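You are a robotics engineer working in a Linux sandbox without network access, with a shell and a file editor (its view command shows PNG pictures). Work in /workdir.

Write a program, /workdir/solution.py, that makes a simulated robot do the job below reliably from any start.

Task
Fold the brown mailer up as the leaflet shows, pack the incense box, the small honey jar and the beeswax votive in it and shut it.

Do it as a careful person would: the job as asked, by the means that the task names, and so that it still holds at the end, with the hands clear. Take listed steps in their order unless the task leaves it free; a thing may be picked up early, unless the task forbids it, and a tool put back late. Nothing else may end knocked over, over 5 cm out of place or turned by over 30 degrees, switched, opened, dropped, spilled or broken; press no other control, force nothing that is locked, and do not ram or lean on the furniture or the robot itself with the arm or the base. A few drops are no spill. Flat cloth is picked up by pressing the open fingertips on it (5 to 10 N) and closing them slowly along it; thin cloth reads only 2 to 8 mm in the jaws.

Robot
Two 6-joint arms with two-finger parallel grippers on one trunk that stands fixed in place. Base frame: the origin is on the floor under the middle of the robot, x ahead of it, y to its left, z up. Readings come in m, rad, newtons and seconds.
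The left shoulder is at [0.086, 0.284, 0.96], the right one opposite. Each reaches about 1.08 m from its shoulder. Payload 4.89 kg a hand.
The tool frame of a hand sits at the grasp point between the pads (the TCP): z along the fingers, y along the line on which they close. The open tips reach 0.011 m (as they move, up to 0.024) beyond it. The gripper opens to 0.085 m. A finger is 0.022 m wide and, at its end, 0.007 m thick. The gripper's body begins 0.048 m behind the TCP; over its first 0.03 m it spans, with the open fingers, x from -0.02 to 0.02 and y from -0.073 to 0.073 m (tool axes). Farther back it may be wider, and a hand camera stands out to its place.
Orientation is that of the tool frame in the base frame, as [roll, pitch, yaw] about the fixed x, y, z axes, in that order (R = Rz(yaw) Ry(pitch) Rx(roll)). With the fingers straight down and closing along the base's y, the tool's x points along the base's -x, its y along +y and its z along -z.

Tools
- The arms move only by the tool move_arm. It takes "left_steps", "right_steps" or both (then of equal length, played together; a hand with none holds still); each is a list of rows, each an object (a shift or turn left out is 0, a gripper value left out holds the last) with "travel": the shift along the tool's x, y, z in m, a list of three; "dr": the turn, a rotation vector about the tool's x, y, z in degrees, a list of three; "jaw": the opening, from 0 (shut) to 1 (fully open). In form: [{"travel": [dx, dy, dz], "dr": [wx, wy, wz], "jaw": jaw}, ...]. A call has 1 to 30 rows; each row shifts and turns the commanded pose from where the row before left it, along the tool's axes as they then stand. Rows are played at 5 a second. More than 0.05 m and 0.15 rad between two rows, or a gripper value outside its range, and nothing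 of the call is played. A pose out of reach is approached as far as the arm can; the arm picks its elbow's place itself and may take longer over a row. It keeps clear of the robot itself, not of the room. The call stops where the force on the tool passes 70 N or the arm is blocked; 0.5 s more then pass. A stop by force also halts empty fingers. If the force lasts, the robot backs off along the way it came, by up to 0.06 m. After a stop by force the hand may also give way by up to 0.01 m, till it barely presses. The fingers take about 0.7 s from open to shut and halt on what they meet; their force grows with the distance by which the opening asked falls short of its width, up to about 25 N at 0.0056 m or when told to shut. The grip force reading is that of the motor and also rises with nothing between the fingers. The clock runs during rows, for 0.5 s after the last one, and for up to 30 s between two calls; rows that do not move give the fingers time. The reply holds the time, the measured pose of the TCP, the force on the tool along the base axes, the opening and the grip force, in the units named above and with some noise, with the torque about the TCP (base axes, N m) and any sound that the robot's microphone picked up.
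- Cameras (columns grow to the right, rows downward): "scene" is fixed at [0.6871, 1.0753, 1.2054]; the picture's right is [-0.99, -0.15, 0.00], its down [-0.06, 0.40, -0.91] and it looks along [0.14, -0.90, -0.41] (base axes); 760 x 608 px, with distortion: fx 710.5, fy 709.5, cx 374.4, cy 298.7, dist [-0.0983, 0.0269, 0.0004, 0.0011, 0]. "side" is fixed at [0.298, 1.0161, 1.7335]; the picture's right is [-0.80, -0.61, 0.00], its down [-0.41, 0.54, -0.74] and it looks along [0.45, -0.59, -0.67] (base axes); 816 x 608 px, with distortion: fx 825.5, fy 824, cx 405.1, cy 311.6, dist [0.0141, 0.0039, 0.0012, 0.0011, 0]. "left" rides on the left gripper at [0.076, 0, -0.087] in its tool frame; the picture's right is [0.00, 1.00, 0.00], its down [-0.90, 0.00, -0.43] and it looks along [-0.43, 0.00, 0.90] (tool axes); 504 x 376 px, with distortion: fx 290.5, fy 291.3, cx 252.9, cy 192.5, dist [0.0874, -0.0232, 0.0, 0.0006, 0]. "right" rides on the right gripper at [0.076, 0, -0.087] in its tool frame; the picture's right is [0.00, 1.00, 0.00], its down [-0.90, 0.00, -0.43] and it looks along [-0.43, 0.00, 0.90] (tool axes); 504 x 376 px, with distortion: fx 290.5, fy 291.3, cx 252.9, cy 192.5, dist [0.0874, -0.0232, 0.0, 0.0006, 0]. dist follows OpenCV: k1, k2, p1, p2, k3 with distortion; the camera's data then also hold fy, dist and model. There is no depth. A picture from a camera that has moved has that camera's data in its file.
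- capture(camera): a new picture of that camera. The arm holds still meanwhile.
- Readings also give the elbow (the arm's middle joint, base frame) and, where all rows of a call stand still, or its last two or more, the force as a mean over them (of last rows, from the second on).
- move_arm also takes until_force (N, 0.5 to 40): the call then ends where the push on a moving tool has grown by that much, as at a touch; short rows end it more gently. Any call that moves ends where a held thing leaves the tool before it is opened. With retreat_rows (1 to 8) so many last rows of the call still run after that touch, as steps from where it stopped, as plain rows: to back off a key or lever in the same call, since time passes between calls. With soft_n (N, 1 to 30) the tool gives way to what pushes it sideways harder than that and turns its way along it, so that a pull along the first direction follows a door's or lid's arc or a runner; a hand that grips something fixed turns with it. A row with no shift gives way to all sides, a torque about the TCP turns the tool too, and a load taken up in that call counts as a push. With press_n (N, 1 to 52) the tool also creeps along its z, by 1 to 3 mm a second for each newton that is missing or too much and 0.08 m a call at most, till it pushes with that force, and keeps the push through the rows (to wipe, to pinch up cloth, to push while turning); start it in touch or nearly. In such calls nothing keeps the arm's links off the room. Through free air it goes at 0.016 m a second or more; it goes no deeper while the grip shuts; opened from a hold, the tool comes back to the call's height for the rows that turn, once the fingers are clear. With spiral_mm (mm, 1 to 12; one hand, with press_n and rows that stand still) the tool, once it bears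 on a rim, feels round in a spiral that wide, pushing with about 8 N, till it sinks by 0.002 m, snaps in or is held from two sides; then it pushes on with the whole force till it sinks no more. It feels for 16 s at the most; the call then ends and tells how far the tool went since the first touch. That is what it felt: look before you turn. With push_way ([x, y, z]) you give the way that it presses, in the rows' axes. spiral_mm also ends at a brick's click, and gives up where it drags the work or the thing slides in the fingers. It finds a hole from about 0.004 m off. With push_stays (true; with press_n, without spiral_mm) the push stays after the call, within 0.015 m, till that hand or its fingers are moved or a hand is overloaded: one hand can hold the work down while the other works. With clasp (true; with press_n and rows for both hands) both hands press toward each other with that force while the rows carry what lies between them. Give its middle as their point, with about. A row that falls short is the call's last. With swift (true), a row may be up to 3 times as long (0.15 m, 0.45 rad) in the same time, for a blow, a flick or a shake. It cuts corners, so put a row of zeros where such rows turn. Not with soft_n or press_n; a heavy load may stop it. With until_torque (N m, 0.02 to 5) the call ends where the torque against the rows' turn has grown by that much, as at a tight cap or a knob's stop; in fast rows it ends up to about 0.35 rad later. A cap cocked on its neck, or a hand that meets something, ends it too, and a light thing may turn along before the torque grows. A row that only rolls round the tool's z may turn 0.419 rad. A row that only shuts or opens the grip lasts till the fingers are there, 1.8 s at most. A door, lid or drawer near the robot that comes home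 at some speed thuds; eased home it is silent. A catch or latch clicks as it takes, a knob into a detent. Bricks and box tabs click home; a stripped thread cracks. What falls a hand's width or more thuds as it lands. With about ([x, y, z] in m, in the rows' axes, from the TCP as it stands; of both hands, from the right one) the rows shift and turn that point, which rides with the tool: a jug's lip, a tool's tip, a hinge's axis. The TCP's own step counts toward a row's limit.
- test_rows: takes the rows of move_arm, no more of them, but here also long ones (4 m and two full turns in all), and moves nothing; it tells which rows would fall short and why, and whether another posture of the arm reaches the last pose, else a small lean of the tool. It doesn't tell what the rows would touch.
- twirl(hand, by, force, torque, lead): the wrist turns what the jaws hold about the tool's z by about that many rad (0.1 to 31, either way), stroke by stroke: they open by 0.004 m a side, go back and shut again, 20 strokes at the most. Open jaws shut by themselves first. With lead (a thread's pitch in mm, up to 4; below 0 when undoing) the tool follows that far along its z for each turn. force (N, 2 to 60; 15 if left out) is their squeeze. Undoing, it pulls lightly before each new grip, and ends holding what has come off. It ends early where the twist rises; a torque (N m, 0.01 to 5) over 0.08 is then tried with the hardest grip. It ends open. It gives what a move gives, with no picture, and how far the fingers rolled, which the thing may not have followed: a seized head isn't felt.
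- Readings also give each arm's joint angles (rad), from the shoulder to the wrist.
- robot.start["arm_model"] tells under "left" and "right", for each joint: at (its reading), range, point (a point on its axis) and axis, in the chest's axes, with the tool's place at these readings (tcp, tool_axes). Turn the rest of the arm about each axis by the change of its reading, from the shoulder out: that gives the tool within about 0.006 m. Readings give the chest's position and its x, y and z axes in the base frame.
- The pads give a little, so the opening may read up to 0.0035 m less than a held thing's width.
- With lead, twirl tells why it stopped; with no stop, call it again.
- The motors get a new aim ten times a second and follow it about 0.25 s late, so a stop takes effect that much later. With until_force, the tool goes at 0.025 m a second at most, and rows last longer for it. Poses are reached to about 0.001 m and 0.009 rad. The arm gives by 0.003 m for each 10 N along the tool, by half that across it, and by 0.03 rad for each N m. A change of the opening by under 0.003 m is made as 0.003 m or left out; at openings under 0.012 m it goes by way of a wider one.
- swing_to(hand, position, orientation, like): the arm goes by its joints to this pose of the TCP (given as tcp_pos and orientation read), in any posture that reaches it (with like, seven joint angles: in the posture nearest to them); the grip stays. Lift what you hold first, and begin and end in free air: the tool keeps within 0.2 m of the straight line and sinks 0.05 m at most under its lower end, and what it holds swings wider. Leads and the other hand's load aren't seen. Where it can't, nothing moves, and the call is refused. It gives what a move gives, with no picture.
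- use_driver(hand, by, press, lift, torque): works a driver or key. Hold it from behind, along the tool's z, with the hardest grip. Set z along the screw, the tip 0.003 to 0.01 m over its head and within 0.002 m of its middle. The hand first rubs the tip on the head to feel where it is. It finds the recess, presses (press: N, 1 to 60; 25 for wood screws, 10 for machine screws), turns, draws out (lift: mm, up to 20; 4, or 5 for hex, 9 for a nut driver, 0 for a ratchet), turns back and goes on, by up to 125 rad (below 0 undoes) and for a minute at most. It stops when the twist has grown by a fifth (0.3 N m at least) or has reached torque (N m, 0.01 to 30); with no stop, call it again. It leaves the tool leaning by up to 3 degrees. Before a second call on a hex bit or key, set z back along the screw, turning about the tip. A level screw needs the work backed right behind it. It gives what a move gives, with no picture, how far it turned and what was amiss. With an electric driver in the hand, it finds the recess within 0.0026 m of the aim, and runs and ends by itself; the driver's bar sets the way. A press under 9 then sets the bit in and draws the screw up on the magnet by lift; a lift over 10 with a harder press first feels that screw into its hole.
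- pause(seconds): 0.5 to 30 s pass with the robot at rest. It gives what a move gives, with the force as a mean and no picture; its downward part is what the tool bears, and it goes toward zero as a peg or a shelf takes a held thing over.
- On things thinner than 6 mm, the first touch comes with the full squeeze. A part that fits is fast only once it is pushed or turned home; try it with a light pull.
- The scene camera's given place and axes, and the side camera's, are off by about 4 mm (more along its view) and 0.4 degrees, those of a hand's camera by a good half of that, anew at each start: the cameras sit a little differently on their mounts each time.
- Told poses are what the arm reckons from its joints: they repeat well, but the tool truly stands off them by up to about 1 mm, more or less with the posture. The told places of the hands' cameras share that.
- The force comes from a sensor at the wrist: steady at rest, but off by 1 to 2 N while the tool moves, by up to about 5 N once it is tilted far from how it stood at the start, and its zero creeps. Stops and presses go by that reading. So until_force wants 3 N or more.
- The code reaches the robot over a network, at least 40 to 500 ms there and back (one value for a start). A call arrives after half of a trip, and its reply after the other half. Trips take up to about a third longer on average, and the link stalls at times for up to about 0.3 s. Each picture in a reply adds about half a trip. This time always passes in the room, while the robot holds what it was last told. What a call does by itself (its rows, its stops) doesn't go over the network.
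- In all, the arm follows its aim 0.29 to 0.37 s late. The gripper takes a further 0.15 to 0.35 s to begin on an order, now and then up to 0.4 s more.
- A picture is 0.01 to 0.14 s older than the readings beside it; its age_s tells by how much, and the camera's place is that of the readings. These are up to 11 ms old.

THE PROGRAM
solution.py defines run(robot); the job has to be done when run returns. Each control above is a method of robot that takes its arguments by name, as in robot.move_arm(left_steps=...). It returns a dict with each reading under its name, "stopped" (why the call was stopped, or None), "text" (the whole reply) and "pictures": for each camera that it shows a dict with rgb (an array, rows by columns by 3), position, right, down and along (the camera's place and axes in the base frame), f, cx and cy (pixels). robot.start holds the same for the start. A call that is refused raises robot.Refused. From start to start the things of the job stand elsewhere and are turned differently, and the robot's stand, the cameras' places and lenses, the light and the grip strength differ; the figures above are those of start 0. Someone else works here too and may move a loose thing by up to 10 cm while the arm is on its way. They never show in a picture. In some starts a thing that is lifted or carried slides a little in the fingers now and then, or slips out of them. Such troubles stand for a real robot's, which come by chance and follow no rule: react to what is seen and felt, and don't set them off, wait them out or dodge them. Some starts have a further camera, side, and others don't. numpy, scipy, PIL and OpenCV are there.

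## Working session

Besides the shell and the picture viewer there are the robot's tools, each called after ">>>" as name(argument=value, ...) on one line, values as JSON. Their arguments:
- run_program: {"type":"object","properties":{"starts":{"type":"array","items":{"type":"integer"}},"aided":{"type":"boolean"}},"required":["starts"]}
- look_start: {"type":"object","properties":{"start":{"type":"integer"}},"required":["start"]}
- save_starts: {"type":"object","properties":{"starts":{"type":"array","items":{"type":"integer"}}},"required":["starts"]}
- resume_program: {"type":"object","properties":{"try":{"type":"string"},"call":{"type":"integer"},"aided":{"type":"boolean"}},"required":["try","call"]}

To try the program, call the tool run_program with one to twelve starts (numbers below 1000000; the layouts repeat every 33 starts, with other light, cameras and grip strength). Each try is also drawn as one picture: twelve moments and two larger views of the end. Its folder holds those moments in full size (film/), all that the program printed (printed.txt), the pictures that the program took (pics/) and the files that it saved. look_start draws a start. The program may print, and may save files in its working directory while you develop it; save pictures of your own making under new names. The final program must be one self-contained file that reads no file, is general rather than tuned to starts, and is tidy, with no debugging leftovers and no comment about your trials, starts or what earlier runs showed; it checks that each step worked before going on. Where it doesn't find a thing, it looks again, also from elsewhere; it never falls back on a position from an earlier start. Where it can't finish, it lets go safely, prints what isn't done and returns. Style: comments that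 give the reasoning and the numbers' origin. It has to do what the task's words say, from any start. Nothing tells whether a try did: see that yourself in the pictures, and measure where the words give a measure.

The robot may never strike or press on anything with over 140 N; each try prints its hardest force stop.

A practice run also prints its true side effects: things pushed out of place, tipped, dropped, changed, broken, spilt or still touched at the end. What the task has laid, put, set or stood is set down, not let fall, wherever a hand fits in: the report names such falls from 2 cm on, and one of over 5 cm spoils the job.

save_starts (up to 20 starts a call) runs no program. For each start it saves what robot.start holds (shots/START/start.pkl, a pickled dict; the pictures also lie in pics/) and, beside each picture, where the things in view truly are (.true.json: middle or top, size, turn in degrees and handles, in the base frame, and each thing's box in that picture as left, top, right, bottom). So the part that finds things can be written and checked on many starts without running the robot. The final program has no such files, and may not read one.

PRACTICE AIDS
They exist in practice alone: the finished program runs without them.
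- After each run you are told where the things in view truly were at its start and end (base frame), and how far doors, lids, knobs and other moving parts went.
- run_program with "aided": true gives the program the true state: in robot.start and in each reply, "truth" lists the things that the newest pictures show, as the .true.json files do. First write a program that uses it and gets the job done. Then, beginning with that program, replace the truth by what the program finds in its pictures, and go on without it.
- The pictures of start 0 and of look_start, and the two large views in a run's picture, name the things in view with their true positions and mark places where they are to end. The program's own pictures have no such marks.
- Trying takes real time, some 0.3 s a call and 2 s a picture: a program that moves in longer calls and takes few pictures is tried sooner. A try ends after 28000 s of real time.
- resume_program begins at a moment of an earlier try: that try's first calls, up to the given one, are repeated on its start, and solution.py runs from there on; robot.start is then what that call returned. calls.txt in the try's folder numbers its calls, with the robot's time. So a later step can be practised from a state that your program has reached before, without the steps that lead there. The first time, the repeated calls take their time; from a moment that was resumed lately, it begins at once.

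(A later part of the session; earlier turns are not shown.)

```bash
cd /workdir && ls && wc -l dev/*.py && cat dev/b.sh && cat dev/core.py
```

```text
__pycache__
dev
pics
runs
shots
solution.py
start0
tmp
    25 dev/cam.py
   116 dev/chk.py
   275 dev/core.py
   107 dev/dbg.py
     1 dev/e0.py
    24 dev/e1.py
    16 dev/e10.py
    12 dev/e11.py
    22 dev/e12.py
    14 dev/e13.py
    10 dev/e14.py
    11 dev/e15.py
     6 dev/e16.py
    34 dev/e2.py
    12 dev/e3.py
    38 dev/e4.py
    21 dev/e5.py
     7 dev/e6.py
    21 dev/e7.py
    24 dev/e8.py
    10 dev/e9.py
    14 dev/film.py
   566 dev/job.py
   312 dev/job_old.py
    26 dev/kin0.py
    93 dev/lib0.py
   144 dev/poses.py
     9 dev/rec.py
   359 dev/see.py
  2329 total
#!/bin/bash
# b.sh [until-step] [run_dir step]: build the practice version, optionally to resume at a step of an earlier run
cd /workdir; cat dev/{core,see,poses,job,chk,dbg}.py > solution.py
[ -n "$1" ] && [ "$1" != - ] && echo "UNTIL='$1'" >> solution.py
[ -n "$2" ] && python3 -c "
import json,sys
s=[s for s in json.load(open('runs/$2/states.json')) if s['step']=='$3'][-1];print('resume $2 call',s['call'],file=sys.stderr);print('RESUME=',repr(s))" >> solution.py
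[ -n "$CHECK" ] && echo "CHECK=True" >> solution.py
python3 -m py_compile solution.py
import re
from itertools import product

import numpy as np
import cv2
from scipy.spatial.transform import Rotation as Rot

HANDS = ("left", "right")
X, Y, Z = np.eye(3)


def unit(v):
    v = np.asarray(v, float)
    return v / np.linalg.norm(v)


def rot(axis, degrees):
    return Rot.from_rotvec(unit(axis) * np.radians(degrees)).as_matrix()


def aim(z, y):
    """Tool axes with the fingers along z, closing as nearly as may be along y."""
    z = unit(z)
    y = unit(np.asarray(y, float) - z * np.dot(y, z))
    return np.column_stack([np.cross(y, z), y, z])


def wrap(degrees):
    return (degrees + 180.0) % 360.0 - 180.0


def sind(a):
    return np.sin(np.radians(a))


def cosd(a):
    return np.cos(np.radians(a))


def heading(degrees):
    return np.array([cosd(degrees), sind(degrees), 0.0])


class Trouble(Exception):
    pass


UPPER_ARM, FOREARM, WRIST_OFFSET, WRIST_LINK, TOOL_LENGTH = 425.0, 392.0, 134.0, 100.0, 242.0
SHOULDER = np.array([60.0, 420.0, 960.0])
JOINT_LOW = np.array([-2.9, -1.6, 0.25, -1.1, 0.17, -2.98])
JOINT_HIGH = np.array([2.9, 1.9, 2.8, 4.7, 2.9, 2.98])


def joints_for(hand, p, R):
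    mirror = np.array([1.0, 1.0 if hand == "left" else -1.0, 1.0])
    x, z = mirror * R[:, 0], mirror * R[:, 2]
    wrist = mirror * p - z * TOOL_LENGTH - SHOULDER
    radius = np.hypot(wrist[0], wrist[1])
    if radius < WRIST_OFFSET + 20:
        return None
    heading = np.arctan2(wrist[1], wrist[0]) + np.arcsin(WRIST_OFFSET / radius)
    out = np.array([np.cos(heading), np.sin(heading), 0.0])
    across = np.array([-out[1], out[0], 0.0])
    pitch = np.arctan2(-z @ out, -z[2])
    link = out * np.cos(pitch) - Z * np.sin(pitch)
    far, high = (wrist - link * WRIST_LINK) @ out, (wrist - link * WRIST_LINK)[2]
    c = (far ** 2 + high ** 2 - UPPER_ARM ** 2 - FOREARM ** 2) / (2 * UPPER_ARM * FOREARM)
    if abs(c) > 1:
        return None
    elbow = np.arccos(c)
    shoulder = np.arctan2(far, high) - np.arctan2(FOREARM * np.sin(elbow), UPPER_ARM + FOREARM * c)
    return np.array([-heading, shoulder, elbow, (shoulder + elbow - pitch + 1.335) % (2 * np.pi) - 1.335,
                     np.arccos(np.clip(-z @ across, -1, 1)), np.arctan2(x @ np.cross(z, link), -x @ link)])


def reachable(hand, p, R):
    q = joints_for(hand, p, R)
    return q is not None and bool(np.all((q > JOINT_LOW) & (q < JOINT_HIGH)))


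def tip_reach(gap):
    """How far the tips stand beyond the TCP: they ride on 57 mm links."""
    return np.sqrt(57.0 ** 2 - (gap / 2 - 6.0) ** 2) - 33.3


def tip_corners(gap):
    """The corners of both fingertips, in the tool frame."""
    t = tip_reach(gap)
    return np.array([[sx * x, sy * y, t - back] for sx in (-1, 1) for sy in (-1, 1)
                     for x, y, back in ((8.5, gap / 2 + 7, 0), (11, gap / 2 + 7, 2), (7.5, gap / 2 + 13, 9))])


def touching(point, R, push, gap=0.0):
    """The TCP's place at which the middle of the tips lies over `point`, seen along `push`, and they just touch it."""
    push = unit(push)
    middle = R @ [0, 0, tip_reach(gap)]
    lead = np.max(tip_corners(gap) @ R.T @ push) - middle @ push
    return point - middle - push * lead


class Arms:
    def __init__(self, robot):
        self.robot = robot
        self.read = dict(robot.start)
        self.goal = {h: self.pose(h) for h in HANDS}
        self.gap = {h: min(85.0, self.opening(h)) for h in HANDS}
        self.clicks = 0

    def pose(self, hand):
        return (np.array(self.read[hand + "_tcp_pos"]) * 1000,
                Rot.from_euler("xyz", self.read[hand + "_orientation"]).as_matrix())

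    def force(self, hand):
        return np.array(self.read[hand + "_contact_force"])

    def opening(self, hand):
        return self.read[hand + "_finger_gap"] * 1000

    def _rows(self, paths, step, turn):
        """Cut equally long lists of (place, axes, gap) into poses that are one row apart."""
        rows = {h: [] for h in paths}
        last = {h: (*self.goal[h], self.gap[h]) for h in paths}
        for ways in zip(*paths.values()):
            legs = {}
            count = 1
            for h, way in zip(paths, ways):
                p, R, gap = (*way, None)[:3]
                spin = Rot.from_matrix(last[h][1].T @ R).as_rotvec()
                legs[h] = (np.asarray(p, float), spin, last[h][2] if gap is None else gap)
                count = max(count, np.linalg.norm(p - last[h][0]) / step, np.degrees(np.linalg.norm(spin)) / turn)
            count = int(np.ceil(count - 1e-6))
            for h, (p, spin, gap) in legs.items():
                p0, R0, gap0 = last[h]
                for k in np.arange(1, count + 1) / count:
                    rows[h].append((p0 + (p - p0) * k, R0 @ Rot.from_rotvec(spin * k).as_matrix(), gap0 + (gap - gap0) * k))
                last[h] = rows[h][-1]
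        return rows

    def move(self, paths, step=40.0, turn=8.0, carrying=False, **options):
        """Play the paths; True if they ran to their end, False if until_force ended them."""
        rows = self._rows(paths, step, turn)
        for h, poses in rows.items():
            for p, R, _ in poses:
                if not reachable(h, p, R):
                    raise Trouble(f"the {h} hand can't reach {np.round(p)} {np.round(R[:, 2], 2)} {joints_for(h, p, R)}")
        slips = 0
        while any(rows.values()):
            steps = {}
            for h, poses in rows.items():
                p0, R0 = self.goal[h]
                steps[h + "_steps"] = []
                for p, R, gap in poses[:30]:
                    row = {"travel": (R0.T @ (p - p0) / 1000).tolist(),
                           "dr": Rot.from_matrix(R0.T @ R).as_rotvec(degrees=True).tolist()}
                    if abs(gap - self.gap[h]) > 1e-6:
                        row["jaw"] = float(np.clip(gap / 85, 0, 1))
                        self.gap[h] = gap
                    steps[h + "_steps"].append(row)
                    p0, R0 = p, R
                self.goal[h] = (p0, R0)
            self.read.update(self.robot.move_arm(**steps, **options))
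            stopped = self.read["stopped"]
            self.clicks += sum(line.count("click") for line in self.read["text"].split("\n") if line.startswith("heard"))
            self.note(stopped)
            if stopped:
                # A stop makes the measured pose the commanded one for both hands, so a hand that pressed has let up.
                held = {h: (*self.goal[h], self.gap[h]) for h in HANDS if h not in rows}
                self.goal = {h: self.pose(h) for h in HANDS}
                if "as much as was asked" in stopped:
                    return False
                if "left the tool" not in stopped:
                    raise Trouble(stopped)
                if carrying:
                    raise Slip(stopped)
                # Card that slides off a finger counts as a lost load too: go on from the row that was cut short.
                row = re.search(r"row (\d+)", stopped)
                done = max(int(row.group(1)) - 1, 0) if row else 30
                if (slips := slips + 1) > 6:
                    raise Trouble(stopped)
                rest = {h: poses[min(done, len(poses) - 1):] for h, poses in rows.items()}
                count = len(next(iter(rest.values())))
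                rows = self._rows({**rest, **{h: [pose] * count for h, pose in held.items()}}, step, turn)
                continue
            for h in rows:
                off = np.linalg.norm(self.pose(h)[0] - self.goal[h][0])
                if "out of reach" in self.read["text"] or off > 15 + 0.5 * np.linalg.norm(self.force(h)):
                    self.goal[h] = self.pose(h)
                    raise Trouble(f"the {h} hand ended {off:.0f} mm short")
            rows = {h: poses[30:] for h, poses in rows.items()}
        return True

    def note(self, stopped):
        pass

    def go(self, hand, p, R=None, gap=None, **options):
        return self.move({hand: [(p, self.goal[hand][1] if R is None else R, gap)]}, **options)

    def shift(self, hand, by, **options):
        return self.go(hand, self.goal[hand][0] + by, **options)

    def rest(self, hand, gap=None, rows=2):
        self.move({hand: [(*self.goal[hand], gap)] * rows})


class Slip(Trouble):
    pass


# ---------------------------------------------------------------- the blank
CARD = 3.0
HALF_LENGTH, HALF_WIDTH, WALL, WALL_TOP, INNER, LID, FLAP = 103.2, 52.6, 61.0, 7.0, 60.0, 101.6, 55.3
EAR_HINGE, WING_HINGE = 99.8, 91.6


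def _mirrored(half):
    return half + [(-x, y) for x, y in reversed(half)]


def _panels():
    """name: (parent, a point of the crease, its axis, outline), all as the blank lies flat."""
    back, lid, top = HALF_WIDTH + WALL, HALF_WIDTH + WALL + LID, HALF_LENGTH + WALL
    ear = [(EAR_HINGE, 55.3), (145, 55.3), (148.5, 59), (148.5, 96), (124, 110), (EAR_HINGE, 111.5)]
    wing = [(WING_HINGE, 116), (100, 117.5), (110, 121.5), (120, 128), (131, 139.5), (140, 152), (146, 163), (146, 186),
            (141, 194), (WING_HINGE, 211)]
    panels = {
        "base": (None, (0, 0), X, _mirrored([(HALF_LENGTH, -HALF_WIDTH), (HALF_LENGTH, HALF_WIDTH)])),
        "front wall": ("base", (0, -HALF_WIDTH), -X,
                       _mirrored([(0.1, -103), (7, -106), (10.5, -back), (100.5, -back), (100.5, -HALF_WIDTH)])),
        "back wall": ("base", (0, HALF_WIDTH), X, _mirrored([(100.5, HALF_WIDTH), (100.5, back)])),
        "lid": ("back wall", (0, back), X, _mirrored([(92.5, back), (92.5, lid)])),
        "tuck flap": ("lid", (0, lid), X, _mirrored([(87.5, lid), (87.5, 251), (85.5, 260), (78, 268), (68, lid + FLAP)])),
    }
    for name, s in (("left ", -1), ("right ", 1)):
        def put(part, parent, x, outline):
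            panels[name + part] = (parent, (s * x, 0), -s * Y, [(s * u, v) for u, v in outline])
        put("front ear", "front wall", EAR_HINGE, [(x, -y) for x, y in ear])
        put("back ear", "back wall", EAR_HINGE, ear)
        put("lid wing", "lid", WING_HINGE, wing)
        put("outer wall", "base", HALF_LENGTH, [(HALF_LENGTH, -53), (top + 1, -54), (top + 1, 54), (HALF_LENGTH, 53)])
        put("wall top", name + "outer wall", top, [(top, -50), (top + WALL_TOP, -50), (top + WALL_TOP, 50), (top, 50)])
        end = top + WALL_TOP + INNER
        put("inner wall", name + "wall top", top + WALL_TOP, [(top + WALL_TOP, -50), (end, -47), (end, 47), (top + WALL_TOP, 50)])
    return panels


PANELS = _panels()


def panel_frames(angles):
    """For each panel (R, t): the flat blank's point (x, y, 0) goes to R p + t in the mailer's frame, z = 0 on the table."""
    frames = {}
    for name, (parent, at, axis, _) in PANELS.items():
        if parent is None:
            frames[name] = (np.eye(3), Z * CARD / 2)
            continue
        R, t = frames[parent]
        fold, at = rot(axis, angles.get(name, 0.0)), np.array([*at, 0.0])
        frames[name] = (R @ fold, t + R @ (at - fold @ at))
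    return frames


class Place:
    """Where the mailer stands: x along its length, y toward the lid, the origin on the table under its middle."""

    def __init__(self, x, y, yaw, z=740.0):
        self.origin, self.yaw, self.R = np.array([x, y, z], float), yaw, rot(Z, yaw)

    def at(self, p):
        return self.origin + np.asarray(p, float) @ self.R.T

    def local(self, p):
        return (np.asarray(p, float) - self.origin) @ self.R

    def path(self, poses):
        return [(self.at(p), self.R @ R, *gap) for p, R, *gap in poses]
```

```bash
cd /workdir && cat dev/poses.py
```

```text
# ---------------------------------------------------------------- poses of the hands, in the mailer's frame
DOWN, ACROSS = aim(-Z, Y), aim(-Z, -Y)
LID_CREASE = np.array([0, HALF_WIDTH, WALL + CARD / 2])


def leaning(toward, degrees, roll=0.0):
    """A hand that points down, its back end leant toward a level direction; unrolled, its camera is on that side."""
    axis = np.cross(Z, toward)
    return rot(axis, degrees) @ aim(-Z, -axis) @ rot(Z, roll)


def mirror(s, poses):
    """Poses for the mailer's +x side, taken to the side s."""
    flip = np.array([s, 1.0, 1.0])
    return [(p * flip, R * flip[:, None] * [1, s, 1], *gap) for p, R, *gap in poses]


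def under_edge(fold, length, slope, x, bite=13.0):
    """The knot at which a panel's free edge lies on the fingers' upper side, `bite` from their tips."""
    d = slope - fold
    return fold, length - bite * cosd(d) + 11 * sind(d), CARD / 2 + bite * sind(d) + 11 * cosd(d), slope, x


def on_wall(fold, x, radius=54.0):
    slope = min(88.0, fold - 35.0)
    return fold, radius - 11 * sind(fold - slope), CARD / 2 + 10.5 * cosd(fold - slope), slope, x


def sweep(end, knots, step=7.0):
    """Poses of shut fingers that push the back (end = 1) or front (end = -1) wall round its crease.

    Each knot holds the wall's angle, the tips' distance from the crease along the wall and off its mid-plane, the
    slope of the hand, counted like the angle, and the tips' x.
    """
    hinge, flat, axis, poses = np.array([0, end * HALF_WIDTH, CARD / 2]), end * Y, end * X, []
    for a, b in zip(knots, knots[1:]):
        count = int(np.ceil(max(abs(b[0] - a[0]) / step, 1)))
        for fold, radius, off, slope, x in np.linspace(a, b, count + 1)[int(bool(poses)):]:
            R = aim(-(rot(axis, slope) @ flat), axis)
            poses.append((hinge + X * x + rot(axis, fold) @ (flat * radius - Z * off) - R[:, 2] * tip_reach(0), R, 0.0))
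    return poses


def ear_pose(end, fold):
    """Shut fingers low on the back (end = 1) or front (end = -1) ear."""
    k = (fold + 15) / 163
    R = leaning(heading(45 - 90 * k), 38, 45) if end > 0 else leaning(heading(70 * k - 70), 38, 90)
    along, out = heading(-end * fold), heading(end * (90 - fold))
    return touching(np.array([EAR_HINGE, end * HALF_WIDTH, 14]) + along * 38 + out * CARD / 2, R, -out), R, 0.0


def on_inner_wall(outer, top, distance):
    """A point on the inner wall's outside, that far from its crease, and the normal there."""
    R, t = panel_frames({"right outer wall": outer, "right wall top": top / 2, "right inner wall": top / 2})["right inner wall"]
    return R @ [HALF_LENGTH + WALL + WALL_TOP + distance, 0, -CARD / 2] + t, -R[:, 2]


FINGERS = np.array([[sx * x, sy * y, -back] for back in range(0, 38, 2) for sx in (-1, 1) for sy in (-1, 1)
                    for x, y in ((11, 7), (7.5, 13 if back > 7 else 7))])


def side_pose(outer, top):
    """Shut fingers that come from the front, under the inner wall's edge at first and then on its face."""
    fold = outer + top
    point, out = on_inner_wall(outer, top, 42)
    R = leaning(heading(np.interp(fold, [15, 90], [-90, -55])), np.interp(fold, [15, 90, 195], [48, 55, 25]))
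    inward = Y * np.interp(fold, [15, 90], [-46, -30])
    points = FINGERS @ R.T + inward
    lead = np.max(points[points[:, 1] > -49] @ -out)
    return point + inward + out * lead - R[:, 2] * tip_reach(0), R, 0.0


def roll_pose(outer, top, astride):
    """Open fingers, one on the inner wall, set as they must be to have the other on the outer wall at top = astride."""
    down = np.interp(astride, [110, 150], [37, 47])
    across = np.array([HALF_LENGTH + CARD / 2 + 1, 0, WALL + CARD / 2 - down]) - on_inner_wall(90, astride, down)[0]
    gap = np.linalg.norm(across)
    R = aim(np.cross(-across, Y), -across) @ rot(Y, -12)
    return on_inner_wall(outer, top, down)[0] + across / 2 - R[:, 2] * tip_reach(gap), R, gap


def flap_crease(lid):
    return LID_CREASE + rot(X, lid) @ Z * LID


def flap_pose(lid, flap, tips, x, gap=0.0):
    """Fingers on both faces of the tuck flap, their tips that far short of its crease."""
    turn = rot(X, lid + flap)
    return flap_crease(lid) + X * x + turn @ Z * (tips + tip_reach(CARD)), turn @ ACROSS, gap


def wing_pose(fold):
    """Shut fingers on the outside of the upright lid's wing."""
    R = leaning(heading(25 - 75 * fold / 165), 50, 90)
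    along, out = heading(-fold), heading(90 - fold)
    return touching(LID_CREASE + X * WING_HINGE + Z * 58 + along * 40 + out * CARD / 2, R, -out), R, 0.0


def wall_top_pose():
    """Spread fingertips on the outer edge of the side wall's top, where the lid and its wing pass them by."""
    R = leaning(X, 20)
    return np.array([HALF_LENGTH + 4.5, 0, WALL + CARD - 1]) - R[:, 2] * tip_reach(70), R, 70.0


def behind_pose(lid, on_lid, gap, lean):
    """Open fingers, leaning that much toward the front, the rear tip on the lid's outside."""
    R = rot(X, lean) @ ACROSS
    return flap_crease(lid) + rot(X, lid) @ [0, CARD / 2, -on_lid] + R @ [0, gap / 2, -tip_reach(gap)], R, gap


def astride_pose(lid, flap, on_lid, on_flap):
    """Open fingers over the flap's crease, one tip on the lid and one on the flap, each that far from the crease."""
    rear = flap_crease(lid) + rot(X, lid) @ [0, CARD / 2, -on_lid]
    front = flap_crease(lid) + rot(X, lid + flap) @ [0, CARD / 2, on_flap]
    gap = np.linalg.norm(front - rear)
    R = aim(np.cross(X, front - rear), front - rear)
    return (rear + front) / 2 - R[:, 2] * tip_reach(gap), R, gap


GRIP_HEIGHT = {INCENSE: 17.0, VOTIVE: 22.0, JAR: 29.0}


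def grasp_pose(name, foot, toward, lean, width):
    """The hand on a thing that stands at `foot`, its back end leant toward that heading."""
    R = leaning(heading(toward), lean)
    return foot + Z * GRIP_HEIGHT[name] + R[:, 2] * (8 - tip_reach(width)), R


def hand_outline(gap):
    """Points on the fingers, the knuckles, the body and the camera, in the tool frame."""
    t = tip_reach(gap)
    pairs = [(x, gap / 2 + y, t - back) for x in (-11, 0, 11) for y, back in ((0, 0), (7, 0), (13, 8), (13, 35), (31, 42))]
    pairs += [(-20, 73, -60), (20, 73, -60), (0, 40, -100), (40, 0, -100), (-55, 20, -85), (66, 16, -84), (99, 16, -84), (99, 16, -116)]
    return np.array([(x, s * y, z) for x, y, z in pairs for s in (-1, 1)])


def distance_to_path(points, path):
    """How far level points lie from a chain of straight pieces."""
    points, path = np.asarray(points, float)[..., None, :2], np.asarray(path, float)[:, :2]
    along = path[1:] - path[:-1]
    share = (((points - path[:-1]) * along).sum(-1) / ((along ** 2).sum(-1) + 1e-9)).clip(0, 1)
    return np.linalg.norm(points - path[:-1] - share[..., None] * along, axis=-1).min(-1)
```

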